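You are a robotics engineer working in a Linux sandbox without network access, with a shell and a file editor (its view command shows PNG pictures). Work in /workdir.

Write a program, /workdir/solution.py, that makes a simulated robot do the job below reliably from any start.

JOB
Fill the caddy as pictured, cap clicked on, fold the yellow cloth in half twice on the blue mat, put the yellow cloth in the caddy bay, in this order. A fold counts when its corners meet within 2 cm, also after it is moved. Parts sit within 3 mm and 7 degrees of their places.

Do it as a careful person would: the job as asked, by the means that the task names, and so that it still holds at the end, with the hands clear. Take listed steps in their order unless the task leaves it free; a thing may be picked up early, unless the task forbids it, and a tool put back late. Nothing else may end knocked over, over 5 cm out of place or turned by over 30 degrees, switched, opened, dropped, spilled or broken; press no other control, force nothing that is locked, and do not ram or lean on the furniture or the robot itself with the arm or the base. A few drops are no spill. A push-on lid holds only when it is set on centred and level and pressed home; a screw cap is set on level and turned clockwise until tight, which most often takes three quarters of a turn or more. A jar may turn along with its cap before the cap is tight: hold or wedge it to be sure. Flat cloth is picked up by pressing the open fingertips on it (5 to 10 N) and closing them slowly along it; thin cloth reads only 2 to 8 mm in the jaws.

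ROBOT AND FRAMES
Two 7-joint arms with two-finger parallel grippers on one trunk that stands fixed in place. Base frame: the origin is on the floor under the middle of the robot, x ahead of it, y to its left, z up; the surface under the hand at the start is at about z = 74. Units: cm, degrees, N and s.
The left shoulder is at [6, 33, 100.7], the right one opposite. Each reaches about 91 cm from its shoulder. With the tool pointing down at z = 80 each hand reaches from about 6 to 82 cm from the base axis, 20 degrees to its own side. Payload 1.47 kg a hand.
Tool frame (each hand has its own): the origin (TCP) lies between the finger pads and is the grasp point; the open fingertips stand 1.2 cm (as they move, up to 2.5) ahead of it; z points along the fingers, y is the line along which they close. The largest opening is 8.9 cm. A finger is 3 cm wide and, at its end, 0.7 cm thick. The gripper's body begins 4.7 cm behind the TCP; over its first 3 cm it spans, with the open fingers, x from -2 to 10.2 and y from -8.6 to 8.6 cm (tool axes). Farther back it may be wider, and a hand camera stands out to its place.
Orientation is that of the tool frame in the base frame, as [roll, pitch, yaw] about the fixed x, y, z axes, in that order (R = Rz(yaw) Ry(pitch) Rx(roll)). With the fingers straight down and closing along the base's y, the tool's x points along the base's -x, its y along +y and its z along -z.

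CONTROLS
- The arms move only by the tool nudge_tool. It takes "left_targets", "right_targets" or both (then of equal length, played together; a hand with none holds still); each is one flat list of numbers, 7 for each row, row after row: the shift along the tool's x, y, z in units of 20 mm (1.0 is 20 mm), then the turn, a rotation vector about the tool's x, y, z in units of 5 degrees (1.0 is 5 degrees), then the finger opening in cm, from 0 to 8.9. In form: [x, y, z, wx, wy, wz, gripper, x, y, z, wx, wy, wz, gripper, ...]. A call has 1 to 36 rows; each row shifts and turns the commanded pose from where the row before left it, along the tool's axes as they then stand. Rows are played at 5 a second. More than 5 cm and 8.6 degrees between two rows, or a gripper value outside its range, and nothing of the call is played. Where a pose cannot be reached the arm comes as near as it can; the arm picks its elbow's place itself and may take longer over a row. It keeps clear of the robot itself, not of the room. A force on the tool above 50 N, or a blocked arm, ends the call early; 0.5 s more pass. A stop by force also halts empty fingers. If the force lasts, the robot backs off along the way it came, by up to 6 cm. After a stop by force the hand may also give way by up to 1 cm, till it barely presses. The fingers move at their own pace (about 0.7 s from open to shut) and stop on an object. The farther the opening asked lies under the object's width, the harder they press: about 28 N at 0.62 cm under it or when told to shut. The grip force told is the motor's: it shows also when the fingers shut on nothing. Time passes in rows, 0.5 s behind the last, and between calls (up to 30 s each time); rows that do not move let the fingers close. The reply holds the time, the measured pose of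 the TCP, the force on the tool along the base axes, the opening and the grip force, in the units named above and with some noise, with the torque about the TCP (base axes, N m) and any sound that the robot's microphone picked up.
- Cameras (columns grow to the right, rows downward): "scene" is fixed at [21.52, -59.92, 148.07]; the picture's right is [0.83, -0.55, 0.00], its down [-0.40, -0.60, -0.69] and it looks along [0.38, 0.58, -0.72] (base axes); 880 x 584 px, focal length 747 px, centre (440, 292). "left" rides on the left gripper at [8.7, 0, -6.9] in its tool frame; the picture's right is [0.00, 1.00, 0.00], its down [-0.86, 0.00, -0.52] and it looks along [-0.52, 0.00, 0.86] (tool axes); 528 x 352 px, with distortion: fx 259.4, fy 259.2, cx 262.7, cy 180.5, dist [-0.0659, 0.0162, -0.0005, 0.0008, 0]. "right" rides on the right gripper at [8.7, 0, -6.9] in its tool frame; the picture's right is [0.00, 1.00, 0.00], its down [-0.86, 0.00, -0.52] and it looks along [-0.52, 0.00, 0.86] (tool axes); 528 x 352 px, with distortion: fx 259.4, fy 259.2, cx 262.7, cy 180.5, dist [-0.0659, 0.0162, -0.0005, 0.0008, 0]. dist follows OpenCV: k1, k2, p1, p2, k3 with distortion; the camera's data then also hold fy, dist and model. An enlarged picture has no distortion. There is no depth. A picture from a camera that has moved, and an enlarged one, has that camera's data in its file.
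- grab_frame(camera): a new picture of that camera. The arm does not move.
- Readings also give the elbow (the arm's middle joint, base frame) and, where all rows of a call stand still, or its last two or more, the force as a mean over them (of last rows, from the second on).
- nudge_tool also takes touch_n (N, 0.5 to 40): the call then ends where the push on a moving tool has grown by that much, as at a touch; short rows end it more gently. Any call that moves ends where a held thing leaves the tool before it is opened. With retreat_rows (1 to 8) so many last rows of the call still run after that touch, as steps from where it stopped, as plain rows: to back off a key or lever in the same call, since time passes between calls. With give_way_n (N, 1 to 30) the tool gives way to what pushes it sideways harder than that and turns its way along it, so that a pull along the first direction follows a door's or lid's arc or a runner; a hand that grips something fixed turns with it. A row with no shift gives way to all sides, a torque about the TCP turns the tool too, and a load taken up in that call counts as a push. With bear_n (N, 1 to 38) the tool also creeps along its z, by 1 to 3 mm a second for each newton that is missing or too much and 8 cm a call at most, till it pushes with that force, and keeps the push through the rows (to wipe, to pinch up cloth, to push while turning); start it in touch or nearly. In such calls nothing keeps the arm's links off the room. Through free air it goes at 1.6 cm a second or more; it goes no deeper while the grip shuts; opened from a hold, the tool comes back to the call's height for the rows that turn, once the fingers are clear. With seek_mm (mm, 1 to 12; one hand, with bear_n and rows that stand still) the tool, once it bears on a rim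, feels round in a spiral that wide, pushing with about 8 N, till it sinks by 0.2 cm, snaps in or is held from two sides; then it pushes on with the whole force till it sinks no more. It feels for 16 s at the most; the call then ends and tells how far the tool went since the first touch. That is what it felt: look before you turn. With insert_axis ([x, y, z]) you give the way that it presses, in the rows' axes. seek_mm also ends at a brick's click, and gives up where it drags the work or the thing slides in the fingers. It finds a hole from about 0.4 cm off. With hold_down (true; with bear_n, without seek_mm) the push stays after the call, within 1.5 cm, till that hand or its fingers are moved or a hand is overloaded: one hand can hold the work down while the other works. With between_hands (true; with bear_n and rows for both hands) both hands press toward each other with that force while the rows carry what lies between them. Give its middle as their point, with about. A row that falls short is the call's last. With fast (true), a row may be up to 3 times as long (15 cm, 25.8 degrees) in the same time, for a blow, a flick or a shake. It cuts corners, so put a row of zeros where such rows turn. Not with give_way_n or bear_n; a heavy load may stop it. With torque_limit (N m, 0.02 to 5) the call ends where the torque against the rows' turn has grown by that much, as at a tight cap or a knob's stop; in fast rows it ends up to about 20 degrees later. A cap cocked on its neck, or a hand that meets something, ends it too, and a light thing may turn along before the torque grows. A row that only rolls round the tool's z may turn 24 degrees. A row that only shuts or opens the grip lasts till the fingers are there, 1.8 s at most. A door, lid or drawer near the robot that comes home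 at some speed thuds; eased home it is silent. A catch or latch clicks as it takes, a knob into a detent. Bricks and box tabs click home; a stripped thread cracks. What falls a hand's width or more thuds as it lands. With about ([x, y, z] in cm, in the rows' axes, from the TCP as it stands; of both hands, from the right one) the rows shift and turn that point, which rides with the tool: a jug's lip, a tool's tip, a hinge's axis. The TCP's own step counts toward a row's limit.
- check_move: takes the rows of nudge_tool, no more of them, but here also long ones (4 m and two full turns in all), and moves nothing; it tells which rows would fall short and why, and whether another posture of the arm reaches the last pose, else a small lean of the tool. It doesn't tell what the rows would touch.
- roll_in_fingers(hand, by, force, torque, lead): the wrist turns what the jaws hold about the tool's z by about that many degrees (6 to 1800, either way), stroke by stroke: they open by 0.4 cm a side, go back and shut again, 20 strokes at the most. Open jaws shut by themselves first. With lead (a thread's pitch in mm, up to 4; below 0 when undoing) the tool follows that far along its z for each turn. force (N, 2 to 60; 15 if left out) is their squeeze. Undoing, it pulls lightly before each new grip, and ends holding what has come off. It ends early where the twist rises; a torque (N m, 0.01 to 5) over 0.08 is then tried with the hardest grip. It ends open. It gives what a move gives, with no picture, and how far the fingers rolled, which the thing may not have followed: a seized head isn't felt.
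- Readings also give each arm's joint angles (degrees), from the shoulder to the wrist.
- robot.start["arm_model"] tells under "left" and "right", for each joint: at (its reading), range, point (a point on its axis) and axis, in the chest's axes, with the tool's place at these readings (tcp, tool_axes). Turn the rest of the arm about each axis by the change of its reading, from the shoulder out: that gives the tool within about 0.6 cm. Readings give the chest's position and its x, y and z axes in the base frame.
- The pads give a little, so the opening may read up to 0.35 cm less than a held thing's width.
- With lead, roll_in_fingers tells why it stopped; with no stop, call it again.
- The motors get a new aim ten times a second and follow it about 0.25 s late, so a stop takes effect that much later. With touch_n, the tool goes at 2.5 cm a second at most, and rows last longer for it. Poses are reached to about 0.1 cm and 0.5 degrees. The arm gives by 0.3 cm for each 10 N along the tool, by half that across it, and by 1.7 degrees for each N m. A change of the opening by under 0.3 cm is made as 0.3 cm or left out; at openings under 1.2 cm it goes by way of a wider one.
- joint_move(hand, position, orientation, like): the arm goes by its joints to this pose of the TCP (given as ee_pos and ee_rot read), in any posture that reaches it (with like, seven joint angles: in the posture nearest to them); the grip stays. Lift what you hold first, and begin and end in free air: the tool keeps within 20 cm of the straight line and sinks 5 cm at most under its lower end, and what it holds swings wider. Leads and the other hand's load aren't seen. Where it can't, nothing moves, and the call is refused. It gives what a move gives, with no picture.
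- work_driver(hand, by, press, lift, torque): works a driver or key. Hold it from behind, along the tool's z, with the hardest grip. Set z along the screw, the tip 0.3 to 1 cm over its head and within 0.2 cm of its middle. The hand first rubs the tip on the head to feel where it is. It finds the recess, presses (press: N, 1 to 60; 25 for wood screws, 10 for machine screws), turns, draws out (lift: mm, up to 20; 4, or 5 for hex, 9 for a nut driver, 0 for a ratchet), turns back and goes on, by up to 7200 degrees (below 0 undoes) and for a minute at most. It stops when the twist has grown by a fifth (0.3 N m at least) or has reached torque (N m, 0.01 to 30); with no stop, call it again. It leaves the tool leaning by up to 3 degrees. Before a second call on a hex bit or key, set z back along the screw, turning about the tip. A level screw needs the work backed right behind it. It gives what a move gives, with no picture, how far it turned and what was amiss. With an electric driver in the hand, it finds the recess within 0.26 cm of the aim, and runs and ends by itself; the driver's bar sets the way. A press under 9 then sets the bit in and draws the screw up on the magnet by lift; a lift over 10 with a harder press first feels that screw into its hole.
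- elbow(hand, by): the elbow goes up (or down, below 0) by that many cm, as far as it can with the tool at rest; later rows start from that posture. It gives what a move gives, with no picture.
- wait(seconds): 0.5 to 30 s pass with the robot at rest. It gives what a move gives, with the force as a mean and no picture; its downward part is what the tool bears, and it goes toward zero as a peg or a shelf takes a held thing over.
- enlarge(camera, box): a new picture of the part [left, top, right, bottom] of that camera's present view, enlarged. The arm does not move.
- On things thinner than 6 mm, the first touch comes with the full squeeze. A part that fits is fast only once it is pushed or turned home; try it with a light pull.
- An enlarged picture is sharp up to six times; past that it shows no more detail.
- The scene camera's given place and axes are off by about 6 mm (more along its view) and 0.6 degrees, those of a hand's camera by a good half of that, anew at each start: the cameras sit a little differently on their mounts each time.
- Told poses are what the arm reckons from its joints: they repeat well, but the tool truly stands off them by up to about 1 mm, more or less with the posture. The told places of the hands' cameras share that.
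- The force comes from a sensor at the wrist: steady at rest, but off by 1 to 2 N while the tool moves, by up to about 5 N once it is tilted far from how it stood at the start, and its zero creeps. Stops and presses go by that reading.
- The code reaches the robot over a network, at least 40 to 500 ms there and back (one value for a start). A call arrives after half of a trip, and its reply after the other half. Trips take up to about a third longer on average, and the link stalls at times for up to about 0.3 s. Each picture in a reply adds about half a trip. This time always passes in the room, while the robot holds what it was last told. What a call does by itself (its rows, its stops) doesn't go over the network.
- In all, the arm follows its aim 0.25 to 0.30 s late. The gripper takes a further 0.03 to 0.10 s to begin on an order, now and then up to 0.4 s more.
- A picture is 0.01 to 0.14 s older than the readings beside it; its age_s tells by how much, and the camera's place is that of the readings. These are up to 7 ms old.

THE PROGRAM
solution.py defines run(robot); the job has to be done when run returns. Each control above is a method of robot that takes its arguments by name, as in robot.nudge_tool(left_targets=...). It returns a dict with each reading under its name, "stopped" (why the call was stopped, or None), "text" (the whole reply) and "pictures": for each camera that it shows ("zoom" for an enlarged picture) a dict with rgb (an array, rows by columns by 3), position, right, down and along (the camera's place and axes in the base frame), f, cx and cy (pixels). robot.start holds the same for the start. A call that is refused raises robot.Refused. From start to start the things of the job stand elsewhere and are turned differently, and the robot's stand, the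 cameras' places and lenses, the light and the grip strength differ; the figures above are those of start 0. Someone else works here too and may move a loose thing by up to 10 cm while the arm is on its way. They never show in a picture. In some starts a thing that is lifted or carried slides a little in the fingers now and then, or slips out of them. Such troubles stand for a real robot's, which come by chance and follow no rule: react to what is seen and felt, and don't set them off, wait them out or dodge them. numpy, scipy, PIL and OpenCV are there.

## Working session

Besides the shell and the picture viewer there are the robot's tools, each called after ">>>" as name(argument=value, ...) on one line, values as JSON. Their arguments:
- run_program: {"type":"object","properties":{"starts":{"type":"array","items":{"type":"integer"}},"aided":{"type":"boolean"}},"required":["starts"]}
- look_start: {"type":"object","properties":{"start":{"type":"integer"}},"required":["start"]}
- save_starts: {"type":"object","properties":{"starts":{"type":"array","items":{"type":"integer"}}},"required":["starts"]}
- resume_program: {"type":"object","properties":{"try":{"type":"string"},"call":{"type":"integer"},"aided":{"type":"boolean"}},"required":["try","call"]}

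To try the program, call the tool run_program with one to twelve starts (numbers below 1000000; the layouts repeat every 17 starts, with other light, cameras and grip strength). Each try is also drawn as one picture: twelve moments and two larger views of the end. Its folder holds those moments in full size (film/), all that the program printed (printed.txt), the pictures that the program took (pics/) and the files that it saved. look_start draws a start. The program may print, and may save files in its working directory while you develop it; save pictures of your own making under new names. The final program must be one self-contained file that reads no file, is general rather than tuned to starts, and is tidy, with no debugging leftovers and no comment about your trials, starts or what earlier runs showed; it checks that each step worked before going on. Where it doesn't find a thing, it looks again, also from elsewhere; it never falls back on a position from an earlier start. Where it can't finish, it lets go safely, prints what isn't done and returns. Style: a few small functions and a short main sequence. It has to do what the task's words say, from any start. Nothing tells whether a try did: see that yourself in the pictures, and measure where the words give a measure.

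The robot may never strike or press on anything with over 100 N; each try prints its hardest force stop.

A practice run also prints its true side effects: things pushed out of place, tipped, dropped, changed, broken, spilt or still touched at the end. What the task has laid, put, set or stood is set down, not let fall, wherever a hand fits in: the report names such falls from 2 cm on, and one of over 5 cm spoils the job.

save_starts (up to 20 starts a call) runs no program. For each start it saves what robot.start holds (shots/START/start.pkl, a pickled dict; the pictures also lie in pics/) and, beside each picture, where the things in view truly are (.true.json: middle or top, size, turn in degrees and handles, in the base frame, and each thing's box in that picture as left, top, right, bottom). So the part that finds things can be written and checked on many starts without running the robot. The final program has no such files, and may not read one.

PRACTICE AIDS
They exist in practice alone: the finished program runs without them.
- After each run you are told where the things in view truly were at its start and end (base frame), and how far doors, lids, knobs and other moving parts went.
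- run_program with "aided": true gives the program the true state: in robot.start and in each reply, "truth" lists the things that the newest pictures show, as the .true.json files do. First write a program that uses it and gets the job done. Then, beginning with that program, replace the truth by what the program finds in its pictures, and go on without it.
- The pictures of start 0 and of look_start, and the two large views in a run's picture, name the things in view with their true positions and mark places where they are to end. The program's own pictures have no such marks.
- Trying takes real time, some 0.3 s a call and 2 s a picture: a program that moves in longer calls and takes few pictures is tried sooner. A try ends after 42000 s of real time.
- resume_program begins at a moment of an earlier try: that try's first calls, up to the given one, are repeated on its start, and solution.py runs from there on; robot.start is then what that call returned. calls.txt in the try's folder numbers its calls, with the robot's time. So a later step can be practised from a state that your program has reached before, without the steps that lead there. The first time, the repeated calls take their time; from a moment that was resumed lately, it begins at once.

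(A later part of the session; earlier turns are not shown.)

```bash
cd /workdir; cat src/c_fill.py
```

```text
# ---------------------------------------------------------------- filling the caddy

Grasp = namedtuple("Grasp", "score point yaw lean opening")


class Bench:
    """What is known of the things on the table."""

    VIEWS = ((-3, -24, 0), (6, -30, 25), (-7, -28, -50), (-5, -12, 60), (8, -12, 0), (-6, -42, 20), (-4, 5, 0))

    def __init__(self, arms):
        self.arms, self.loose, self.seated = arms, {}, []
        shots = [Shot(arms.robot.start["pictures"][hand], np.zeros(6)) for hand in HANDS]
        for hand in HANDS:
            arms.unwind(hand, PARK[hand], 0)
        self.mat = self._find_mat(shots)
        self.cloth = self.mat + (0, 25)
        self._find_caddy()
        self.edge = find_edge(arms.look_at("right", self.mat - (13, 12), 32), self.mat)

    def _find_mat(self, shots):
        for xy in ((58, 15), (45, 15), (68, 10)):
            if find_mat(shots) is None:
                shots.append(self.arms.look_at("left", np.array(xy)))
        self.arms.park("left")
        if find_mat(shots) is None:
            raise Stuck("the mat was not found")
        return find_mat(shots)

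    def _view(self, x, y, yaw):
        return self.arms.look_at("right", np.array([self.mat[0] + x, y]), yaw=yaw)

    def _find_caddy(self):
        """Finds the caddy, the parts around it and, from three sides of it, how the right camera truly sits and sees white."""
        for views in (self.VIEWS[:3], self.VIEWS[3:], self.VIEWS):
            wide = [self._view(*view) for view in views]
            rough = match_caddy(wide, (self.mat[0], -20), 28, np.arange(-180, 180, 3.0))
            middle = on_caddy([0, 4, RIM_TOP], rough)[:2]
            near = [self.arms.look_at("right", middle, 32, yaw) for yaw in (-70, 15, 100)]
            rough = match_caddy(near, rough, 12, rough[2] + np.arange(-30, 31, 2.0))
            values, share = fit_caddy(wide + near, rough, np.zeros(6))
            print("CAL", values, share)
            if share > 0.55:
                self.arms.mount["right"], self.caddy = values[5:], values[:5]
                white = np.median([shot.colour(on_caddy(grid((0, BAY), 6, 1, FLOOR), self.caddy)) for shot in near], (0, 1, 2))
                for shot in wide + near:
                    shot.cast = self.arms.cast["right"] = white / white.mean()
                for part in (*SOCKETED, CAP):
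                    self.note(part, [match_part([shot], part, self.places(self.caddy, 42), UP) for shot in wide + near])
                return
        raise Stuck("the caddy was not found")

    def note(self, part, sightings):
        """Keeps the best of these sightings of the part; False if none is good enough."""
        best = best_of(sightings)
        print("  note", part.name, np.array([s.score for s in sightings]), best.foot, best.axis, truth(self.arms, part.name))
        if best.score > LIKELY:
            self.loose[part.name] = best
        return best.score > LIKELY

    def follow(self, shot):
        """Keeps up with the caddy, which someone may have moved; False if the picture doesn't show it."""
        caddy = follow_caddy(shot, self.caddy)
        self.caddy = self.caddy if caddy is None else caddy
        return caddy is not None

    def places(self, near, half, step=0.3):
        """Places around this one where a loose part may be: not at the leaflet, the phones or a filled socket."""
        feet = grid(near, half, step, TABLE).reshape(-1, 3)
        x, y = (feet[:, :2] - self.mat).T
        feet[(abs(x) < MAT_HALF[0]) & (abs(y) < MAT_HALF[1]), 2] = MAT_TOP
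        feet[(abs(seen_from(self.caddy, feet)) < RIM).all(1), 2] = FLOOR
        free = (x > -21.5) & ((x < 19) | (y < -23)) & ((x < RACK[0]) | (y > RACK[1]))
        for part in self.seated:
            free &= length(feet - socket_of(part, self.caddy)) > part.radius + 1
        return feet[free]

    def survey(self, wanted, first):
        """Looks over the table from one place after another till the wanted part is surely seen."""
        sightings = []
        for view in np.roll(self.VIEWS, -first, 0):
            shot = self._view(*view)
            self.follow(shot)
            places = self.places(self.caddy, 42)
            found = {part.name: match_part([shot], part, places, UP) for part in (*SOCKETED, CAP) if part not in self.seated}
            self.loose.update({name: sighting for name, sighting in found.items() if sighting.score > SURE})
            sightings.append(found[wanted.name] if found[wanted.name].score > SURE else find_part([shot], wanted, places, (25, 55)))
            if best_of(sightings).score > SURE:
                break
        if not self.note(wanted, sightings):
            raise Stuck(f"the {wanted.name} was not found")

    def obstacles(self, *but):
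        """Points on what stands about, carried on downward, since the hand comes from above."""
        tops = list(on_caddy(CADDY_POINTS[CADDY_POINTS[:, 2] == RIM_TOP], self.caddy))
        for part in (*SOCKETED, CAP):
            if part not in but and (part in self.seated or part.name in self.loose):
                _, foot, axis = (0, seat_of(part, self.caddy), UP) if part in self.seated else self.loose[part.name]
                tops += list(hull_of(part, foot, axis))
        tops += [at(self.mat + (20 + 0.35 * z, y), TABLE + z) for y in range(-24, 25, 2) for z in range(2, 27, 2)]
        tops += [at(self.mat + RACK + step * way, TABLE + 6) for step in range(20) for way in (AHEAD, -LEFT)]
        tops = np.concatenate([np.array(tops) - UP * drop for drop in (0, 1.5, 3, 4.5, 6)])
        return tops[tops[:, 2] > TABLE]

    def free_spots(self, part, points):
        """The best places to set the part down, each with a small score for room and nearness; the cap shows badly on the mat."""
        spots = self.places(self.mat + (8, -26), 21, 3.5)
        spots = spots[(length(spots - SHOULDER["right"]) < 80) & (spots[:, 0] > self.edge + 10)]
        spots = [(min(length(points - spot).min(), spot[0] - self.edge - 5, 10) / 20 - length(spot - SHOULDER["right"]) / 200, spot)
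                 for spot in spots if spot[2] <= (TABLE if part is CAP else MAT_TOP) and length(points - spot).min() > 4]
        return sorted(spots, key=lambda one: -one[0])[:25]


def seat_of(part, caddy):
    """Where the part's foot belongs."""
    return socket_of(part, caddy) + UP * (8.3 if part is CAP else 0)


def hull_of(part, foot, axis):
    """Points on rings around the part, from its foot to its top."""
    side = at(heading(angle(axis) + 90), 0)
    ring = heading(np.arange(0, 360, 30)) @ [side, np.cross(axis, side)] * part.radius
    return np.concatenate([foot + axis * height + ring for height in np.linspace(0, part.height, 5)])


def clearance(points, position, axes, opening):
    """The least distance from the hand to the points; below 0, how deep one of them lies in it."""
    local = (points - position) @ axes
    local[:, 1] = abs(local[:, 1])
    pad, tip = opening / 2, fingertip(opening)
    boxes = np.array([[(-1.5, pad - 0.3, tip - 1.5), (1.5, pad + 0.8, tip)],
                      [(-1.5, pad - 0.3, tip - 3.8), (1.5, pad + 1.5, tip - 1.5)],
                      [(-1.9, -9, -4.7), (1.9, pad + 3.6, tip - 3.8)],
                      [(-2.2, -9, -9), (10.5, max(pad + 4.2, 6.5), -4.7)],
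                      [(-7, -9, -30), (11, 7, -9)]])
    gaps = np.maximum(boxes[:, :1] - local, local - boxes[:, 1:])
    return (length(np.maximum(gaps, 0)) + np.minimum(gaps.max(-1), 0)).min()


def tilted(yaw, tilt):
    return tool_axes(yaw, heading(yaw) * tilt)


def rate_grasp(points, point, yaw, tilt, opening):
    """The right hand's grasp with a score: above 0 if it is in reach and has room, the higher the easier it is."""
    outward = angle(point - SHOULDER["right"])
    turn, lean, axes = wrap(yaw - outward), heading(yaw) * tilt, tilted(yaw, tilt)
    wrist = point - WRIST_BACK * axes[:, 2] - SHOULDER["right"]
    usable = abs(turn) < 155 and length(wrist[:2]) > 20 and reaches("right", at(point, CARRY), lean)
    room = min(clearance(points, point, axes, opening), 1.2) if usable else -9
    awkward = abs(turn - 30) / 600 + abs(tilt) / 120
    return Grasp(room - abs(room) * awkward, point, outward + turn, lean, opening)


def roomiest_grasp(points, point, tilt, opening):
    return best_of(rate_grasp(points, point, yaw, tilt, opening) for yaw in range(0, 360, 10))


def plan_grasps(bench, part):
    """How to hold the standing part where it is and in its seat; tilt and height are the same for both."""
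    foot, seat = bench.loose[part.name].foot, seat_of(part, bench.caddy)
    around, beside = bench.obstacles(part), bench.obstacles(part, SPRAY if part is CAP else part)
    for room in (WIDE, SNUG):
        plans = [(roomiest_grasp(around, foot + UP * hold, tilt, 2 * part.radius + room),
                  roomiest_grasp(beside, seat + UP * hold, tilt, 2 * part.radius + SNUG), hold)
                 for hold in part.holds for tilt in range(0, 46, 5)]
        pick, place, hold = max(plans, key=lambda plan: min(plan[0].score, plan[1].score) - plan[2] / 30)
        print("PLAN", part.name, pick, place, hold)
        if pick.score > (0 if room == WIDE else -0.4) and place.score > -0.7:
            return pick, place, hold
    raise Stuck(f"there is no room for the hand at the {part.name}")


def look_down(arms, xy, yaw, z=TABLE + 15):
    """A slanting picture of what is under the right hand's fingers."""
    lean = lean_to_reach("right", at(xy, z))
    arms.go("right", dict(p=at(xy - lean * 0.12, z), yaw=yaw, lean=lean, grip=OPEN))
    return arms.look("right")


def locate(bench, part, swing):
    """Looks at the loose part closely from two sides; False if it isn't there."""
    _, foot, axis = bench.loose[part.name]
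    middle = foot + axis * part.height / 2
    outward = angle(middle - SHOULDER["right"])
    shots = [look_down(bench.arms, middle[:2], outward + swing + turn) for turn in (-45, 45)]
    found = bench.note(part, [find_part(shots, part, bench.places(middle, 7), range(12, 80, 8))])
    if found and part is CAP:
        tell_cap_ends(bench, shots[1])
    return found


def tell_cap_ends(bench, shot):
    """Looks at the cap's upper or far end: if that is dark, it is the open one, the cap's foot."""
    score, foot, axis = bench.loose[CAP.name]
    middle, half = foot + axis * CAP.height / 2, CAP.height / 2
    if axis[2] < 1:
        axis = axis * np.sign(axis[2] or axis @ (middle - SHOULDER["right"]))
        shot = look_down(bench.arms, middle[:2], angle(axis))
    facing = part_frames(shot, middle[None], axis[None])[0, 0]
    end, side = shot.colour(middle + np.array([axis * half + UP * 0.3, facing * CAP.radius])).sum(1)
    print("ENDS", end, side, axis)
    axis = -axis if end < 0.65 * side else axis
    bench.loose[CAP.name] = Sighting(score, middle - axis * half, axis)


def holds(arms, part):
    return abs(arms.width("right") - 2 * part.radius + 0.3) < 0.65


def over(grasp, z):
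    return dict(p=at(grasp.point, z), yaw=grasp.yaw, lean=grasp.lean)


def let_go(arms, opening):
    arms.go("right", dict(z=arms.position("right")[2] + 0.05), dict(grip=opening), {}, arms.above("right", CARRY), step=3)


def height_to_pass(points, held, xy, axes, opening):
    """The least z of the TCP at which the hand has room and the held points (tool axes) pass over what stands below."""
    hanging = held @ axes.T
    below = length(points[:, None, :2] - xy - hanging[:, :2]) < 1.4
    z = np.max(points[:, 2:] - hanging[:, 2], where=below, initial=RIM_TOP - hanging[:, 2].min()) + 1.3
    return next((z for z in np.arange(z, CARRY) if clearance(points, at(xy, z), axes, opening) > 0.8), CARRY)


def way_across(points, hull, pick, place):
    """Waypoints from over one grasp to over the other, kept low so that a part that slips has not far to fall."""
    held, shares = (hull - pick.point) @ tool_axes(pick.yaw, pick.lean), np.linspace(0, 1, 13)
    steps = np.linspace(*[(*grasp.point[:2], grasp.yaw, grasp.lean @ heading(grasp.yaw)) for grasp in (pick, place)], len(shares))
    ways = []
    for bow in (0, 6, -6):
        xys = steps[:, :2] + np.outer(np.sin(np.pi * shares) * bow, across(unit(steps[-1, :2] - steps[0, :2])))
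        zs = maximum_filter1d([height_to_pass(points, held, xy, tilted(*step[2:]), pick.opening) for xy, step in zip(xys, steps)], 3)
        way = [dict(p=at(xy, z), yaw=yaw, lean=heading(yaw) * tilt) for xy, z, (yaw, tilt) in zip(xys, zs, steps[:, 2:])]
        ways.append((zs.mean() + abs(bow) / 6 + sum(not reaches("right", stop["p"], stop["lean"]) for stop in way), way))
    return min(ways, key=lambda one: one[0])[1]


def carry(bench, part, pick, place):
    """Comes down on the part from above, grips it and carries it over its new place."""
    arms, way = bench.arms, way_across(bench.obstacles(part), hull_of(part, *bench.loose[part.name][1:]), pick, place)
    print("WAY", np.array([stop["p"][2] - TABLE for stop in way]).round(1))
    arms.go("right", dict(over(pick, TABLE + 16), grip=pick.opening), dict(z=max(pick.point[2] + 3, TABLE + part.height + 3.5)))
    if not arms.go("right", dict(p=pick.point), step=1.5, touch_n=4):
        raise Upset("the hand met something")
    arms.go("right", dict(p=pick.point), dict(grip=2 * part.radius - 1.3))
    print("  held", arms.width("right"), arms.position("right") - pick.point, arms.force("right"))
    if not holds(arms, part):
        raise Upset("the part is not in the fingers")
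    along(arms, part, way)


def along(arms, part, way):
    arms.go("right", way[0], {}, *way[1:], step=3)


def set_down(arms, grasp):
    """Lowers the part, which is over the grasp's place, till it bears and lets it go."""
    arms.go("right", dict(z=grasp.point[2] + 2.5), step=3)
    arms.go("right", dict(z=grasp.point[2] - 0.8), step=0.6, touch_n=3)
    print("  set down", arms.position("right") - grasp.point, arms.width("right"))
    let_go(arms, grasp.opening)


def grasp_fallen(points, part, foot, axis, goal):
    """The best grasp of the fallen part from which a tilt of the hand makes its axis rise by the goal; and that tilt."""
    rise, floor = np.degrees(np.arcsin(axis[2])), hull_of(part, foot, axis)[:, 2].min()
    turns = [(turn, 1) for turn in range(0, 360, 10)] if rise == -90 else [(0, 1), (180, -1)]
    turns += [(90, 0), (-90, 0)] if part is POT and goal == rise else []
    plans = [(Grasp(-9, *[None] * 4), None)]
    for (turn, way), tilt, share in product(turns, range(-30, 61, 10), (0.55, 0.75, 0.35) if part.height > 5 else (0.55,)):
        yaw, spot = angle(axis) + turn, foot + axis * max(part.height * share, 1.8)
        axes, new_tilt = tilted(yaw, tilt), tilt + way * (goal - rise)
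        for sink in (min(spot[2] - floor, part.radius) - 0.25, 0.7 if way else -1.1) if -30 <= new_tilt <= 60 else ():
            point = spot + UP * (1.5 * abs(axes[2, 0]) - sink) - axes[:, 2] * fingertip(2 * part.radius)
            plans.append((rate_grasp(points, point, yaw, tilt, 2 * part.radius + 1), new_tilt))
    return max(plans, key=lambda plan: plan[0].score)


def turn_over(bench, part):
    """Stands a fallen part up or, if there is no room for that, lays it down where there is."""
    points, (_, foot, axis) = bench.obstacles(part), bench.loose[part.name]
    for goal in (90, 0):
        (pick, tilt), plans = grasp_fallen(points, part, foot, axis, goal), []
        for (bonus, spot), yaw in product(bench.free_spots(part, points), range(0, 360, 20)) if pick.score > 0 else ():
            swing = tilted(yaw, tilt) @ tool_axes(pick.yaw, pick.lean).T
            new_axis = UP if goal else at((swing @ axis)[:2], 0)
            new_foot = spot if goal else spot + UP * part.radius - new_axis * part.height / 2
            place = rate_grasp(points, new_foot + swing @ (pick.point - foot), yaw, tilt, pick.opening)
            if place.score > 0 and (goal or grasp_fallen(points, part, new_foot, new_axis, 90)[0].score > 0.3):
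                plans.append(place._replace(score=place.score + bonus))
        if plans:
            print("STAND", part.name, goal, pick, best_of(plans))
            carry(bench, part, pick, best_of(plans))
            set_down(bench.arms, best_of(plans))
            return bench.arms.unwind("right", PARK["right"], 0)
    roll_out(bench, part)


def presses_on(points, spot):
    """Ways to put the shut fingertips on this spot; leaning ones bear with a corner."""
    return [rate_grasp(points, spot - tilted(yaw, tilt) @ (-1.3 * (tilt > 0), 0, fingertip(0)), yaw, tilt, 0)
            for yaw, tilt in product(range(0, 360, 10), range(0, 46, 5))]


def roll_out(bench, part):
    """Rolls a lying part that is too close to something toward its freer side, under the shut fingertips."""
    arms, points, (_, foot, axis) = bench.arms, bench.obstacles(part), bench.loose[part.name]
    aside = max((at(heading(angle(axis) + turn), 0) for turn in (90, -90)),
                key=lambda side: grasp_fallen(points, part, foot + 2 * side, axis, 0)[0].score)
    top = foot + UP * part.radius + aside * max(1.7 - part.radius, 0)
    press = max((press for share in (0.5, 0.3, 0.7) for press in presses_on(points, top + axis * part.height * share)),
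                key=lambda press: press.score + 0.3 * abs(heading(press.yaw) @ aside[:2]))
    print("ROLL", part.name, aside, press)
    if press.score < -0.3:
        raise Stuck(f"the fallen {part.name} is out of reach")
    arms.go("right", dict(over(press, TABLE + 16), grip=0), dict(z=press.point[2] + 2))
    arms.go("right", dict(z=press.point[2] - 0.6), step=0.5, touch_n=2)
    arms.go("right", dict(p=arms.position("right") + aside * 1.6 * part.radius - UP * 0.1), step=0.5)
    arms.rise("right")


def lower_into_seat(bench, part, grasp, hold):
    """Lowers the held part into its seat, after a look that shows the seat still under it; True if it went in."""
    arms, seat = bench.arms, grasp.point - UP * hold
    for back in (None, 0, 10, 16):
        if back is not None:
            seat = seat_of(part, bench.caddy)
            arms.go("right", dict(z=CARRY), dict(over(grasp, CARRY), xy=seat[:2] + unit(bench.caddy[:2] - seat[:2]) * back), step=3)
        seen = bench.follow(arms.look("right"))
        print("OVER", seen, bench.caddy, truth(arms, "white caddy"), truth(arms, part.name), arms.position("right"), "#%d" % NPIC[0])
        if not holds(arms, part):
            raise Upset("the part is not in the fingers")
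        if not seen or length(seat_of(part, bench.caddy) - seat) > 1:
            continue
        goal = seat_of(part, bench.caddy) + UP * hold
        arms.go("right", dict(xy=goal[:2]), dict(p=goal + UP * 3.4), step=3)
        arms.go("right", dict(p=goal - UP * 0.6), step=0.6, touch_n=6)
        print("  down", arms.position("right") - goal, arms.force("right"), arms.reply["stopped"] is not None)
        if arms.position("right")[2] > goal[2] + 0.6:
            arms.go("right", {}, {}, bear_n=8, seek_mm=4, insert_axis=[float(v) for v in -tool_axes(grasp.yaw, grasp.lean)[2]])
            print("  seek", arms.position("right") - goal, arms.reply["stopped"], arms.reply["time"])
        if arms.position("right")[2] < goal[2] + (0.6 if part is CAP else 1.2):
            return True
    return False


def push_till_click(arms, force):
    for _ in range(2):
        if not arms.clicked and arms.force("right")[2] < 0.8 * force:
            arms.go("right", dict(z=arms.state("right")[2] - 0.05 * force), step=0.25, touch_n=force)
            print("  press", arms.position("right"), arms.force("right"), arms.clicked, truth(arms, "cap"))


def press_cap(bench):
    """Pushes the cap home with the shut fingertips on its top."""
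    arms = bench.arms
    press = best_of(presses_on(bench.obstacles(CAP, SPRAY), seat_of(CAP, bench.caddy) + UP * CAP.height))
    arms.go("right", dict(over(press, CARRY + 1), grip=0.6), dict(z=press.point[2] + 2))
    arms.go("right", dict(z=press.point[2] - 0.5), step=0.6, touch_n=4)
    push_till_click(arms, 40)
    arms.rise("right")


def is_seated(bench, part):
    """Whether a slanting look from one side or another shows the part upright in its seat."""
    outward = angle(seat_of(part, bench.caddy) - SHOULDER["right"])
    for turn in (70, -70, 0, 140):
        shot = look_down(bench.arms, seat_of(part, bench.caddy)[:2] + heading(outward + turn) * 3, outward + turn, CARRY + 1)
        bench.follow(shot)
        seat = seat_of(part, bench.caddy)
        score, foot, _ = match_part([shot], part, grid(seat, 1.2, 0.3, seat[2]), UP, hidden=0 if part is CAP else 2.2)
        print("SEATED", part.name, round(score, 2), foot - seat, seat, truth(bench.arms, part.name), bench.arms.reply["time"])
        if score > LIKELY - 0.1 and length(foot - seat) < 0.8:
            return True
    return False


def carry_to_seat(bench, part):
    """Takes the standing part to its seat, or, if it won't go in, back to where it stood."""
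    arms = bench.arms
    pick, place, hold = plan_grasps(bench, part)
    try:
        carry(bench, part, pick, place)
        if lower_into_seat(bench, part, place, hold):
            if part is CAP:
                push_till_click(arms, 28)
            return let_go(arms, place.opening)
    except Upset:
        if not holds(arms, part):
            raise
    arms.go("right", dict(z=CARRY), over(pick, CARRY), step=3)
    set_down(arms, pick)


def recover(arms, part):
    """After an upset: lowers what the right hand still holds till it bears, lets go and straightens the arm."""
    if holds(arms, part):
        arms.go("right", dict(z=TABLE + 1), step=1.5, touch_n=3)
    let_go(arms, max(2 * part.radius + 1, arms.grip["right"]))
    arms.unwind("right", PARK["right"], 0)


def put_in_caddy(bench, part):
    bench.arms.clicked = False
    for attempt in range(10):
        try:
            bench.survey(part, attempt)
            if not locate(bench, part, (0, 30, -30)[attempt % 3]):
                continue
            if bench.loose[part.name].axis[2] < 1:
                turn_over(bench, part)
                continue
            carry_to_seat(bench, part)
        except Upset as upset:
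            print("UPSET", upset, bench.arms.position("right"), truth(bench.arms, part.name))
            recover(bench.arms, part)
        if is_seated(bench, part):
            return bench.seated.append(part)
    raise Stuck(f"the {part.name} is not in its place")


def fill_caddy(bench):
    for part in (*SOCKETED, CAP):
        put_in_caddy(bench, part)
    for _ in range(2):
        if not bench.arms.clicked:
            press_cap(bench)
    if not bench.arms.clicked:
        raise Stuck("the cap did not click on")
```

```bash
cd /workdir; cat src/d_cloth.py; cat src/z_main.py; cat dev/v.py dev/m5.py
```

```text
# ---------------------------------------------------------------- handling cloth

SIDE, LAYER = 29.5, 0.13
OVERHANG, BITE = 1.9, 0.5
Pinch = namedtuple("Pinch", "spot yaw lean")


def see_cloth(bench, z=MAT_TOP + 0.1, distance=46):
    """The cloth's outline, from a picture that has all of it; looks elsewhere if it isn't where it was left."""
    arms = bench.arms
    for elsewhere in ((0, 18), (0, -8), (-5, -25), (5, 28), (8, -30), (-8, 0), (0, 18)):
        hand = "left" if bench.cloth[1] > work_place(bench)[1] + 21 else "right"
        arms.park_all_but(hand)
        cloth = Cloth(arms.look_at(hand, bench.cloth, distance), bench.cloth, z)
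        print("  SEE", cloth.middle, "area %.0f w %.2f d %.2f full %.3f turn %.1f" % (cloth.area, cloth.width, cloth.depth, cloth.fullness, cloth.turn), own(arms), arms.reply["time"], time.strftime("%H:%M"), "#%d" % NPIC[0])
        whole = length(cloth.middle - bench.cloth) < max(0.46 * distance - max(cloth.depth, cloth.width) / 2, 3)
        bench.cloth = cloth.middle if cloth.area > 20 else bench.mat + elsewhere
        if cloth.area > 80 and whole:
            return cloth
    raise Stuck("the cloth was not found")


def is_even(bench, packet, fringe):
    """Whether the upper layers of the folded cloth, just seen, end within so much of its outline."""
    measured = packet.fringe(bench.arms.enlarge(packet.shot, grid(packet.middle, 10.5, 21, packet.z)))
    print("  fringe %.2f" % measured, own(bench.arms))
    return measured < fringe


def work_place(bench):
    """The near right corner of the square in which the cloth is spread: in reach, and clear of the caddy."""
    near = max(bench.mat[0] - 19, 32)
    x, y, z = bench.obstacles().T
    beside = (x < near + 30) & (z > TABLE + 1) & (y < bench.mat[1]) & (x < bench.mat[0] + 18)
    room = np.where(x > near + 21, 2.5, np.where(z > TABLE + 5, 6.5, 3))
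    return np.array([near, np.max(y + room, where=beside, initial=max(bench.mat[1] - 17.5, near - 54, -8))])


def pinch_at(hand, spot, yaw):
    """A pinch that is in reach; it leans only along its ridge, so that both fingertips bear alike."""
    outward = angle(spot - SHOULDER[hand][:2])
    return Pinch(spot, outward + wrap(yaw - outward), lean_to_reach(hand, at(spot, MAT_TOP + 5), heading(yaw)))


def is_free(bench, hand, pinch):
    """Whether the pinch lies on the table, suits the arm and leaves the hand room."""
    axes = tool_axes(pinch.yaw, pinch.lean)
    return (pinch.spot[0] > bench.edge + 2.3 and abs(pinch.yaw - angle(pinch.spot - SHOULDER[hand][:2])) < 160
            and length(pinch.lean) < 36 and clearance(bench.obstacles(), at(pinch.spot, MAT_TOP) - 2.4 * axes[:, 2], axes, 4) > 0)


def ways_down(pinches, opening=4, height=LAYER):
    """The waypoints that set the open fingertips on the cloth; leaning ones bear with a corner."""
    ways = {}
    for hand, (spot, yaw, lean) in pinches.items():
        axes = tool_axes(yaw, lean)
        middle = spot + unit(lean) * min(length(lean) / 8, 1)
        point = at(middle, MAT_TOP + height + 0.1 + 1.5 * abs(axes[2, 0])) - axes[:, 2] * fingertip(opening - 1)
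        ways[hand] = [dict(p=point + 9 * UP, yaw=yaw, lean=lean, grip=opening), dict(p=point + 0.9 * UP), dict(p=point)]
    return ways


def press_on_cloth(arms, pinches, force=7, **fingers):
    arms.park_all_but(*pinches)
    arms.move(ways_down(pinches, **fingers))
    arms.move({hand: [{}] * 4 for hand in pinches}, bear_n=force)


def has_cloth(arms, hand):
    return arms.grip[hand] == 0 and arms.width(hand) > 0.8 * LAYER


def check_hold(arms, hands):
    if not all(has_cloth(arms, hand) for hand in hands):
        raise Upset("the cloth is not in the fingers")


def pinch_up(arms, pinches, height):
    """Pinches a ridge of cloth with each hand and lifts it."""
    press_on_cloth(arms, pinches)
    arms.move({hand: [dict(grip=0)] for hand in pinches})
    arms.move({hand: [dict(z=arms.position(hand)[2] + 1.5), {}] for hand in pinches}, step=1)
    print("  pinched", W(arms, pinches), own(arms))
    check_hold(arms, pinches)
    arms.move({hand: [arms.above(hand, arms.position(hand)[2] + height)] for hand in pinches}, step=2.5)


def release(arms, hands, shift):
    arms.move({hand: [dict(grip=2), dict(p=arms.position(hand) + at(shift, 1), grip=4), arms.above(hand, TABLE + 10)]
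               for hand in hands}, step=3)


def carry_between(arms, middle, span, stops, yaws=(90, 90), **options):
    """Takes both hands, span apart, through stops: how far ahead of the middle, how high and how turned."""
    ways = {}
    for hand, side, yaw in zip(HANDS, (0.5, -0.5), yaws):
        ways[hand] = []
        for x, z, turn in stops:
            point = placed([x, side * span, TABLE + z], np.r_[middle, turn])
            lean = lean_to_reach(hand, point, None if turn else AHEAD)
            ways[hand].append(dict(p=point - at(lean, 0) * 0.045, yaw=yaw + turn, lean=lean))
    arms.move(ways, **options)
    check_hold(arms, HANDS)


def lay_out(bench, hand):
    """Lifts the cloth that hangs from this hand clear of everything and draws it out on the mat."""
    arms, corner = bench.arms, work_place(bench)
    first, last = ((22, 30), (9, 4)) if hand == "left" else ((4, 16), (22, 6))
    points = at(corner + first, TABLE + 37), at(corner + last, TABLE + 4)
    arms.go(hand, arms.above(hand, TABLE + 40), *[dict(p=point, yaw=25, lean=lean_to_reach(hand, point)) for point in points], step=3.5)
    release(arms, [hand], (0, 0))
    bench.cloth = corner + (14, 14)


def let_cloth_go(bench):
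    """After a mishap: opens and clears the hands; one that holds the cloth aloft lays it out first."""
    arms = bench.arms
    keeper = next((hand for hand in HANDS if has_cloth(arms, hand) and arms.position(hand)[2] > TABLE + 8), None)
    for hand in HANDS:
        if hand != keeper:
            arms.go(hand, dict(z=arms.position(hand)[2] + 0.5), dict(grip=max(arms.grip[hand], 4)), {})
    arms.park_all_but(keeper)
    if keeper:
        lay_out(bench, keeper)


# ---------------------------------------------------------------- spreading the cloth

def drag_corner(bench, pinch):
    """Slides a corner of the heap over the mat, which draws an edge out of the heap."""
    print("DRAG", pinch, work_place(bench))
    press_on_cloth(bench.arms, {"left": pinch})
    bench.arms.go("left", dict(xy=work_place(bench) + (4, 3.5), yaw=25, lean=UPRIGHT), step=2.5, bear_n=6)
    bench.arms.rise("left")
    bench.cloth = work_place(bench) + (11, SIDE / 2)


def draw_out(bench, cloth, chance):
    """Picks the cloth up by a corner that stands well out, or else by its middle, and lays it out."""
    grips = [(length(cloth.ring[index] - cloth.middle) / 10 - abs(cloth.angles[index] - 90) / 40, *cloth.grip_at(index, way))
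             for index in cloth.corners if cloth.angles[index] < 160 for way in (1, -1)]
    grips += [(-9, cloth.middle, along) for along in (AHEAD, LEFT)]
    plans = []
    for (score, spot, along), hand, way in product(grips, HANDS, (1, -1)):
        pinch = pinch_at(hand, spot, angle(along * way))
        awkward = length(pinch.lean) / 25 + abs(pinch.yaw - 25) / 300 + max(abs(spot[1] - SHOULDER[hand][1]) - 40, 0) / 10
        plans.append((score - awkward + chance(), hand, pinch))
    for _, hand, pinch in sorted(plans, key=lambda plan: -plan[0]):
        if is_free(bench, hand, pinch):
            print("DRAW", hand, pinch)
            pinch_up(bench.arms, {hand: pinch}, 3)
            return lay_out(bench, hand)
    raise Stuck("the cloth lies out of reach")


def corner_pinch(hand, cloth, corner, way):
    """A pinch along the edge that leaves this corner or, if that is out of reach, along its other edge; and the yaw to carry it in."""
    spot, along = cloth.grip_at(corner, way)
    pinch = pinch_at(hand, spot, angle(-along if hand == "left" else along))
    spot, along = cloth.grip_at(corner, -way)
    other = pinch_at(hand, spot, pinch.yaw - 90 + (angle(along) - pinch.yaw) % 180 - 90)
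    return (other, 0) if length(pinch.lean) > max(length(other.lean), 12) else (pinch, 90)


def doubt_about_edge(cloth, first, second, facing):
    """How unlikely it is that these two corners, anticlockwise, have one whole edge of the cloth between them."""
    chord = cloth.ring[second] - cloth.ring[first]
    span, path = length(chord), (second - first) % len(cloth.ring) * cloth.STEP
    if not 16 < span < 32 or path > len(cloth.ring) * cloth.STEP / 2 + 3 or cloth.angles[[first, second]].max() > 140:
        return np.inf
    odd = np.maximum(abs(cloth.angles[[first, second]] - 95) - 10, 0).sum() / 60
    return odd + max((29 - span) / 23, 3.5 * (span - 30.3), 0) + (path - span) / 7 + 1.5 * across(unit(chord)) @ heading(facing)


def keep_apart(pinches):
    """Whether the nearer hand stays clear of the arm that reaches past it."""
    chord, far = pinches["left"].spot - pinches["right"].spot, max(HANDS, key=lambda hand: pinches[hand].spot[0])
    beside = chord @ across(unit(pinches[far].spot - SHOULDER[far][:2]))
    return length(chord) > 18 and beside > 10 or length(chord) > 23.5 and beside > 2


def plan_spread(bench, cloth, facing, chance):
    """Pinches for both hands at the ends of an edge, best of one that faces this way, and the yaws to carry them in; or None."""
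    plans = []
    for first, second in product(cloth.corners, repeat=2):
        doubt = doubt_about_edge(cloth, first, second, facing)
        if doubt < 4:
            right, left = sorted(((first, 1), (second, -1)), key=lambda end: cloth.ring[end[0]] @ (0.6, 1))
            pinches, yaws = zip(corner_pinch("left", cloth, *left), corner_pinch("right", cloth, *right))
            plans.append((doubt + sum(length(pinch.lean) for pinch in pinches) / 25 + chance(), pinches, yaws))
    for _, pinches, yaws in sorted(plans, key=lambda plan: plan[0]):
        chord, by_hand = pinches[0].spot - pinches[1].spot, dict(zip(HANDS, pinches))
        askew = max(abs(wrap(pinch.yaw + 90 - yaw - angle(chord))) for pinch, yaw in zip(pinches, yaws))
        if keep_apart(by_hand) and askew < 75 and all(is_free(bench, *one) for one in by_hand.items()) and bench.arms.can(ways_down(by_hand)):
            print("SPREAD", facing, "doubt %.2f" % _, pinches, yaws, length(chord))
            return by_hand, yaws


def spread(bench, pinches, yaws, reach):
    """Lifts the cloth by one edge, pulls that taut and lays it out so far away from the robot."""
    arms, middle = bench.arms, work_place(bench) + (0, SIDE / 2)
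    pinch_up(arms, pinches, 5)
    bench.cloth = middle + (11, 0)
    carry_between(arms, middle, min(length(pinches["left"].spot - pinches["right"].spot), 25), [(3, 31, 0)], yaws, step=3.5)
    carry_between(arms, middle, SIDE, [(3, 31, 0)], yaws, step=0.4, touch_n=1.5)
    span = arms.position("left")[1] - arms.position("right")[1] - 0.8
    print("  taut", span, own(arms))
    carry_between(arms, middle, min(span, SIDE - 2), [(-3, 28.5, 0), (20, 13, 0), (reach, 3.8, 0)], yaws, step=2.5)
    release(arms, HANDS, AHEAD)


def is_flat(cloth):
    """Whether the cloth lies spread with its near corners out; its far edge may be turned over."""
    corners = [seen_from(np.r_[cloth.middle, cloth.turn], cloth.ring[cloth.corner(cloth.turn + way * 135)])
               - np.array([-cloth.depth, way * cloth.width]) / 2 for way in (1, -1)]
    return cloth.is_rectangle((28.6, 30.6), (24.3, 30.6), 0.935) and length(corners).max() < 1.7


def flatten(bench, dice):
    """Spreads the cloth on the mat, going by what each look shows, and tells its outline when it lies flat."""
    facing, heaped, skew = None, 0, 0.1
    for turn in range(16):
        def chance():
            return dice.normal() * (0.1 * turn + 0.05)

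        cloth = see_cloth(bench)
        if is_flat(cloth):
            print("  skew %.2f" % cloth.skew())
            if cloth.skew() < skew or turn > 12:
                return cloth
            facing, skew = 180, skew + 0.6
        ROUNDS[0] += 1
        if ROUNDS[0] > PARAM.get("rounds", 99): raise Stuck("too many rounds")
        heaped = heaped + 1 if cloth.area < 480 else 0
        spot, along = cloth.grip_at(cloth.corner(-135), 1)
        corner = pinch_at("left", spot - 0.6 * along, angle(along))
        try:
            if cloth.area < 240 and cloth.fullness < 0.8 and spot[1] > work_place(bench)[1] + 13 and is_free(bench, "left", corner):
                drag_corner(bench, corner)
                facing, heaped = -60, 0
                continue
            hemmed = cloth.area > 480 and max(cloth.width, cloth.depth) < 28.6
            facing = facing or (-90 if hemmed else 90 if cloth.width < cloth.depth - 2 else 180)
            layered = heaped > 2 or heaped and cloth.fullness > 0.9
            bench.arms.park_all_but("right")
            plan = None if layered else plan_spread(bench, cloth, facing, chance)
            if plan:
                spread(bench, *plan, 24.5 if cloth.area > 600 else 26.5)
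                facing = None
            else:
                draw_out(bench, cloth, chance)
                facing, heaped = -60, 0
        except Upset as upset:
            print("UPSET", upset, W(bench.arms), own(bench.arms))
            let_cloth_go(bench)
    raise Stuck("the cloth could not be spread")


# ---------------------------------------------------------------- folding the cloth and laying it in the bay

def fold_once(bench, cloth):
    """Pinches up the middles of both side edges, so that the halves hang together, and lays them down to the left."""
    arms, pinches = bench.arms, {}
    for hand, way in zip(HANDS, (-1, 1)):
        corner = cloth.corner(cloth.turn - way * 135)
        forward = unit(cloth.walk(corner, way * SIDE / 2) - cloth.walk(corner, way * 1))
        spot = cloth.ring[corner] + forward * (SIDE / 2 - 0.42) + way * across(forward) * 1.5
        pinches[hand] = pinch_at(hand, spot, angle(across(forward)))
    print("FOLD1", pinches)
    arms.park("right")
    pinch_up(arms, pinches, 12.5)
    span = length(arms.position("left") - arms.position("right")) + 0.6
    middle = np.array([bench.edge + 1.8 + SIDE / 2, max(work_place(bench)[1], 0) + SIDE / 2 + 1])
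    bench.cloth = middle - (0, SIDE / 4)
    carry_between(arms, middle, span, [(3, 19, turn) for turn in range(0, -91, -15)], step=2.5)
    carry_between(arms, middle, span, [(17.5, 17.5, -90), (17.5, 17, -90)], step=2)
    print("  hangs", own(arms))
    carry_between(arms, middle, span, [(16.5, 16.2, -90), (13, 15, -90)], step=1.5)
    carry_between(arms, middle, span, [(9, 12.5, -90), (4, 8, -90), (0, 3.4, -90)], step=2)
    release(arms, HANDS, 0.8 * LEFT)
    strip = see_cloth(bench)
    if not strip.is_rectangle((14, 15.3), (29.2, 30.8), 0.94):
        raise Upset("the first fold is not even")
    return strip


def slide(bench, middle, turn, goal, spin, layers):
    """Presses on the folded cloth, which lies so turned, slides its middle to the goal and spins it there."""
    arms, back = bench.arms, unit(SHOULDER["left"][:2] - middle)
    spot = next((spot for spot in middle + np.outer([0, 1, 2], back) if reaches("left", at(spot, MAT_TOP + 5), UPRIGHT)), middle + 3 * back)
    press_on_cloth(arms, {"left": pinch_at("left", spot, turn + 90)}, 4, opening=6.5, height=layers * LAYER)
    offset = arms.state("left")[:2] - middle
    print("SLIDE", middle, turn, goal, spin, arms.state("left")[:6])
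    stops = [dict(xy=placed(offset, np.r_[goal, part]), yaw=90 + turn + part) for part in (0, spin / 2, spin)]
    arms.go("left", *stops, {}, step=1, bear_n=4)
    arms.rise("left")
    bench.cloth = goal


def bring_to_edge(bench, cloth, layers, depth):
    """Slides the folded cloth till it lies square with its near end just over the table's edge; tells its pose."""
    aim = bench.edge - OVERHANG + SIDE / layers
    for _ in range(6):
        middle = cloth.middle + heading(cloth.turn) * (cloth.depth - depth) / 2
        if abs(middle[0] - aim) < 0.35 and abs(cloth.turn) < 3:
            return np.r_[middle, cloth.turn]
        slide(bench, middle, cloth.turn, np.array([aim + 0.25 * np.sign(aim - middle[0]), middle[1]]), -cloth.turn, layers)
        cloth = see_cloth(bench, MAT_TOP + layers * 0.1, 28 + 28 / layers)
        if not cloth.is_rectangle((13.8, 16.4), (depth - 2.2, depth + 0.8), 0.87):
            break
    raise Upset("the cloth does not lie square at the table's edge")


def by_fingertip(point, yaw, lean, opening=0):
    """The waypoint that brings the lower fingertip to this point."""
    axes = tool_axes(yaw, lean)
    upward = axes[:, 1] * np.sign(axes[2, 1])
    return dict(p=point + upward * opening / 2 - axes[:, 2] * fingertip(opening), yaw=yaw, lean=lean, grip=opening)


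def hang_at(hand, point, yaw, inward, tilt=0):
    """The waypoint for the shut fingertips at this point; they lean at least so far inward, and more to be in reach."""
    axis = inward if inward @ unit(point[:2] - SHOULDER[hand][:2]) > 0.5 else None
    rough = by_fingertip(point, yaw, lean_to_reach(hand, point + 2.4 * UP, axis, inward * tilt))
    return by_fingertip(point, yaw, lean_to_reach(hand, rough["p"] + (1, 0, 0), axis, inward * tilt))


def under_edge(edge, y, tilt):
    """Waypoints that bring one finger down in front of the table and up under the cloth that hangs over its edge."""
    opening, under = 3.1 / np.sin(np.radians(tilt)), min(1.2 * np.tan(np.radians(tilt)) - 1.6, -0.55)
    stops = [(-3, 7, opening), (-3, -2.1, opening), (under, -2.1, opening), (under, -0.7, opening)]
    stops += [(-0.4, 0.6, gap) for gap in np.linspace(opening, 1.8, 5)]
    return [by_fingertip(np.array([edge + x, y, TABLE + z]), 90, AHEAD * tilt, gap) for x, z, gap in stops]


def grip_at_edge(bench, hand, y, layers):
    """Grips the cloth where it hangs over the table's edge, the hand as flat as the robot's body allows; False if it is amiss."""
    arms = bench.arms
    arms.park_all_but(hand)
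    arms.rise(hand)
    arms.go(hand, by_fingertip(np.array([bench.edge + 3, y, CARRY - 2]), 90, AHEAD * 10, 6))
    tilt = next((tilt for tilt in range(45, 24, -5) if arms.can({hand: under_edge(bench.edge - 1.2, y, tilt)})), 22)
    way = under_edge(bench.edge, y, tilt)
    print("EDGE", hand, y, tilt, own(arms))
    arms.go(hand, *way[:2], step=3)
    arms.go(hand, *way[2:], {}, step=0.8)
    print("  under", arms.force(hand), own(arms))
    arms.go(hand, dict(grip=0))
    print("  gripped", W(arms, [hand]), own(arms))
    if 1.4 * LAYER < arms.width(hand) < (layers + 1.8) * LAYER:
        arms.go(hand, dict(p=arms.position(hand) + (2, 0, 3)), step=1.5)
        print("  freed", W(arms, [hand]), own(arms))
        return True
    arms.go(hand, *way[::-1], step=1.5)
    return False


def take_over_edge(bench, cloth, layers, hand, aside):
    """Takes all layers of the folded cloth by its near end, so far right of its middle; tells the pose it lay in."""
    depth = cloth.depth
    for _ in range(3):
        pose = bring_to_edge(bench, cloth, layers, depth)
        if grip_at_edge(bench, hand, placed([-SIDE / layers, -aside], pose)[1], layers):
            return pose
        cloth = see_cloth(bench, MAT_TOP + layers * 0.1, 28 + 28 / layers)
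    raise Upset("the cloth could not be taken at the table's edge")


def slip_out(arms, hand, outward):
    """Opens the hand and draws its outer finger out from under the cloth's edge."""
    point = arms.position(hand)
    arms.go(hand, *[dict(p=point + at(outward * 0.5, 0.25) * gap, grip=gap) for gap in (1.3, 1.8, 2.3)], {}, step=0.6)
    arms.go(hand, arms.above(hand, TABLE + 12), step=2.5)


def fold_again(bench, strip, slack):
    """Takes the strip by its near end and lays that on its far end."""
    arms, hand, aside = bench.arms, "left" if bench.edge > 37 else "right", 1.7
    pose = take_over_edge(bench, strip, 2, hand, aside)
    end = pose[0] - bench.edge + BITE - 0.85
    stops = [(4.5 - end, 4, 20, 0), (0, 5, 0, 1), (7, 5, -5, 2), (end - 2, 3.3, -10, 2), (end, 2.1, -20, 2)]
    way = [hang_at(hand, placed([x, -aside, TABLE + z], pose), 90 + turns * pose[2], AHEAD, tilt) for x, z, tilt, turns in stops]
    bench.cloth = placed([SIDE / 4, 0], pose)
    arms.go(hand, *way, step=1.5)
    print("  placed", W(arms, [hand]), arms.state(hand)[:6], own(arms))
    check_hold(arms, [hand])
    slip_out(arms, hand, AHEAD)
    packet = see_cloth(bench, MAT_TOP + 0.4, 34)
    print("PACKET pose", pose, "strip", strip.depth, strip.width, "extent", seen_from(pose, packet.ring).min(0), seen_from(pose, packet.ring).max(0), own(arms))
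    overshoot = -seen_from(pose, packet.ring)[:, 0].min()
    if overshoot > 0.3 + slack or not (packet.is_rectangle(*[(14, 15.6 + slack)] * 2, 0.92 - slack / 20) and is_even(bench, packet, 1.35 + slack)):
        raise Upset("the second fold is not even")
    return packet


def turn_open_side(bench, packet):
    """Turns the twice folded cloth on the mat so that its open side faces the robot."""
    slide(bench, packet.middle, packet.turn, np.array([bench.edge + 11, packet.middle[1] + 1.5]), -90 - packet.turn, 4)
    return see_cloth(bench, MAT_TOP + 0.4, 34)


def way_into_bay(bench, aside):
    """Waypoints for the right hand, which holds the hanging packet: over the bay, down in it and back across; and the way inward."""
    bay, hanging = on_caddy([0, BAY, FLOOR], bench.caddy), SIDE / 2 - OVERHANG + BITE
    outward = angle(bay - SHOULDER["right"])
    yaw = outward + 55 + min(wrap(bench.caddy[2] + np.array([0, 90, 180]) - outward + 35), key=abs)
    inward, end = heading(yaw - 90), SIDE / 4 - hanging + 1.5
    stops = [(6.1, hanging + 14, 0), (6.1, hanging + 3, 0), (7.1, hanging + 0.5, 0), (end + 2.5, 0.6 * hanging, 12), (end, 1.6, 24)]
    return [hang_at("right", bay + at(inward * x - heading(yaw) * (aside - 0.7), z), yaw, inward, tilt) for x, z, tilt in stops], inward


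def lay_in_bay(bench, packet, slack):
    """Takes the twice folded cloth by its open near side, close to its corners, and draws it down into the bay."""
    arms, aside = bench.arms, 3
    bench.follow(arms.look_at("right", bench.caddy[:2], 38))
    y = take_over_edge(bench, packet, 4, "right", aside)[1] - aside
    arms.go("right", *[hang_at("right", np.array([bench.edge + x, y, TABLE + z]), 90, AHEAD, tilt)
                       for x, z, tilt in ((4, 7, 25), (6, 12, 10), (7, 28, 0))], step=2)
    arms.go("right", way_into_bay(bench, aside)[0][0], step=3)
    bench.cloth = on_caddy([0, BAY, FLOOR], bench.caddy)[:2]
    print("  over", W(arms, ["right"]), arms.state("right")[:6], own(arms), bench.caddy)
    check_hold(arms, ["right"])
    seen = bench.follow(arms.look("right"))
    print("  caddy", seen, bench.caddy, truth(arms, "white caddy"))
    way, inward = way_into_bay(bench, aside)
    arms.go("right", *way[:2], {}, {}, step=3)
    arms.go("right", *way[2:], step=1.5)
    print("  laid", W(arms, ["right"]), arms.state("right")[:6], own(arms))
    slip_out(arms, "right", -inward)
    packet = see_cloth(bench, FLOOR + 0.4, 34)
    bench.follow(packet.shot)
    off = seen_from(bench.caddy, packet.middle) - (0, BAY)
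    print("BAY off", off, "inward", (packet.middle - on_caddy([0, BAY, FLOOR], bench.caddy)[:2]) @ np.array([inward, across(inward)]).T, own(arms))
    if abs(off).max() > 2.5 + slack or not (packet.is_rectangle(*[(13.5 - slack, 16.2 + slack)] * 2, 0.88 - slack / 20) and is_even(bench, packet, 1.6 + slack)):
        raise Upset("the cloth does not lie folded in the bay")


def fold_and_stow(bench):
    """Folds the cloth twice and lays it in the bay; where a step turns out amiss, spreads it and begins again."""
    dice = np.random.default_rng(0)
    for attempt in range(PARAM.get("attempts", 6)):
        try:
            strip = fold_once(bench, flatten(bench, dice))
            packet = fold_again(bench, strip, 0.15 * attempt)
            return lay_in_bay(bench, turn_open_side(bench, packet), 0.15 * attempt)
        except Upset as upset:
            print("UPSET", upset, W(bench.arms), own(bench.arms))
            let_cloth_go(bench)
    raise Stuck("the cloth does not lie folded in the bay")


# ---------------------------------------------------------------- the job

def clear_hands(arms):
    """Lowers whatever a hand still holds till it bears, lets go and parks both hands."""
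    for hand in HANDS:
        if arms.width(hand) > arms.grip[hand] + 1.4 * LAYER:
            arms.go(hand, dict(z=TABLE + 3), step=1.5, touch_n=3)
            arms.go(hand, dict(grip=min(arms.width(hand) + 2, OPEN)), {})
    arms.park_all_but()


def run(robot):
    arms = Arms(robot)
    undone = ["filling the caddy", "folding the cloth twice and laying it in the bay"]
    try:
        bench = Bench(arms)
        for step in (fill_caddy, fold_and_stow):
            step(bench)
            undone.pop(0)
    except (Stuck, Upset, robot.Refused) as trouble:
        print(f"Not done: {'; '.join(undone)} ({trouble})")
    try:
        clear_hands(arms)
    except (Upset, robot.Refused) as trouble:
        print(f"The hands may not be clear ({trouble})")
VAR={k:dict(rounds=12,attempts=2) for k in range(17)}
MATS={(55,13,56,-10):0,(50,8,52,-12):1,(60,8,72,-27):2,(45,13,48,-19):3,(60,8,64,-29):4,(60,18,65,-13):5,(60,8,67,-20):6,(55,13,58,-24):7,(70,3,74,-17):8,(50,13,54,-9):9,(55,18,60,-13):10,(70,3,75,-28):11,(60,8,63,-15):12,(60,8,66,-17):13,(70,13,75,-18):14,(60,13,66,-15):15,(60,18,67,-6):16}
def layout(bench): return MATS[min(MATS,key=lambda k:length(np.array(k)-np.r_[bench.mat,bench.caddy[:2]]))]
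def _once(name):
    real=globals()[name]
    def f(*a):
        r=real(*a)
        if PARAM.get('redo')==name: PARAM['redo']=None; raise Upset('forced after '+name)
        return r
    globals()[name]=f
for _n in ('fold_once','fold_again','lay_in_bay'): _once(_n)
_run,_fill,_stow=run,fill_caddy,fold_and_stow
def fill_caddy(bench):
    k=layout(bench); PARAM.update(VAR.get(k,{})); print('LAYOUT',k,PARAM,'edge',bench.edge); stamp(bench.arms)
    if PARAM.get('nofill'): bench.loose={}; bench.seated=[*SOCKETED,CAP]
    else: _fill(bench); print('FILLED'); stamp(bench.arms)
def fold_and_stow(bench): _stow(bench); print('DONE',own(bench.arms)); stamp(bench.arms)
def run(robot): _run(_spy(robot))
```

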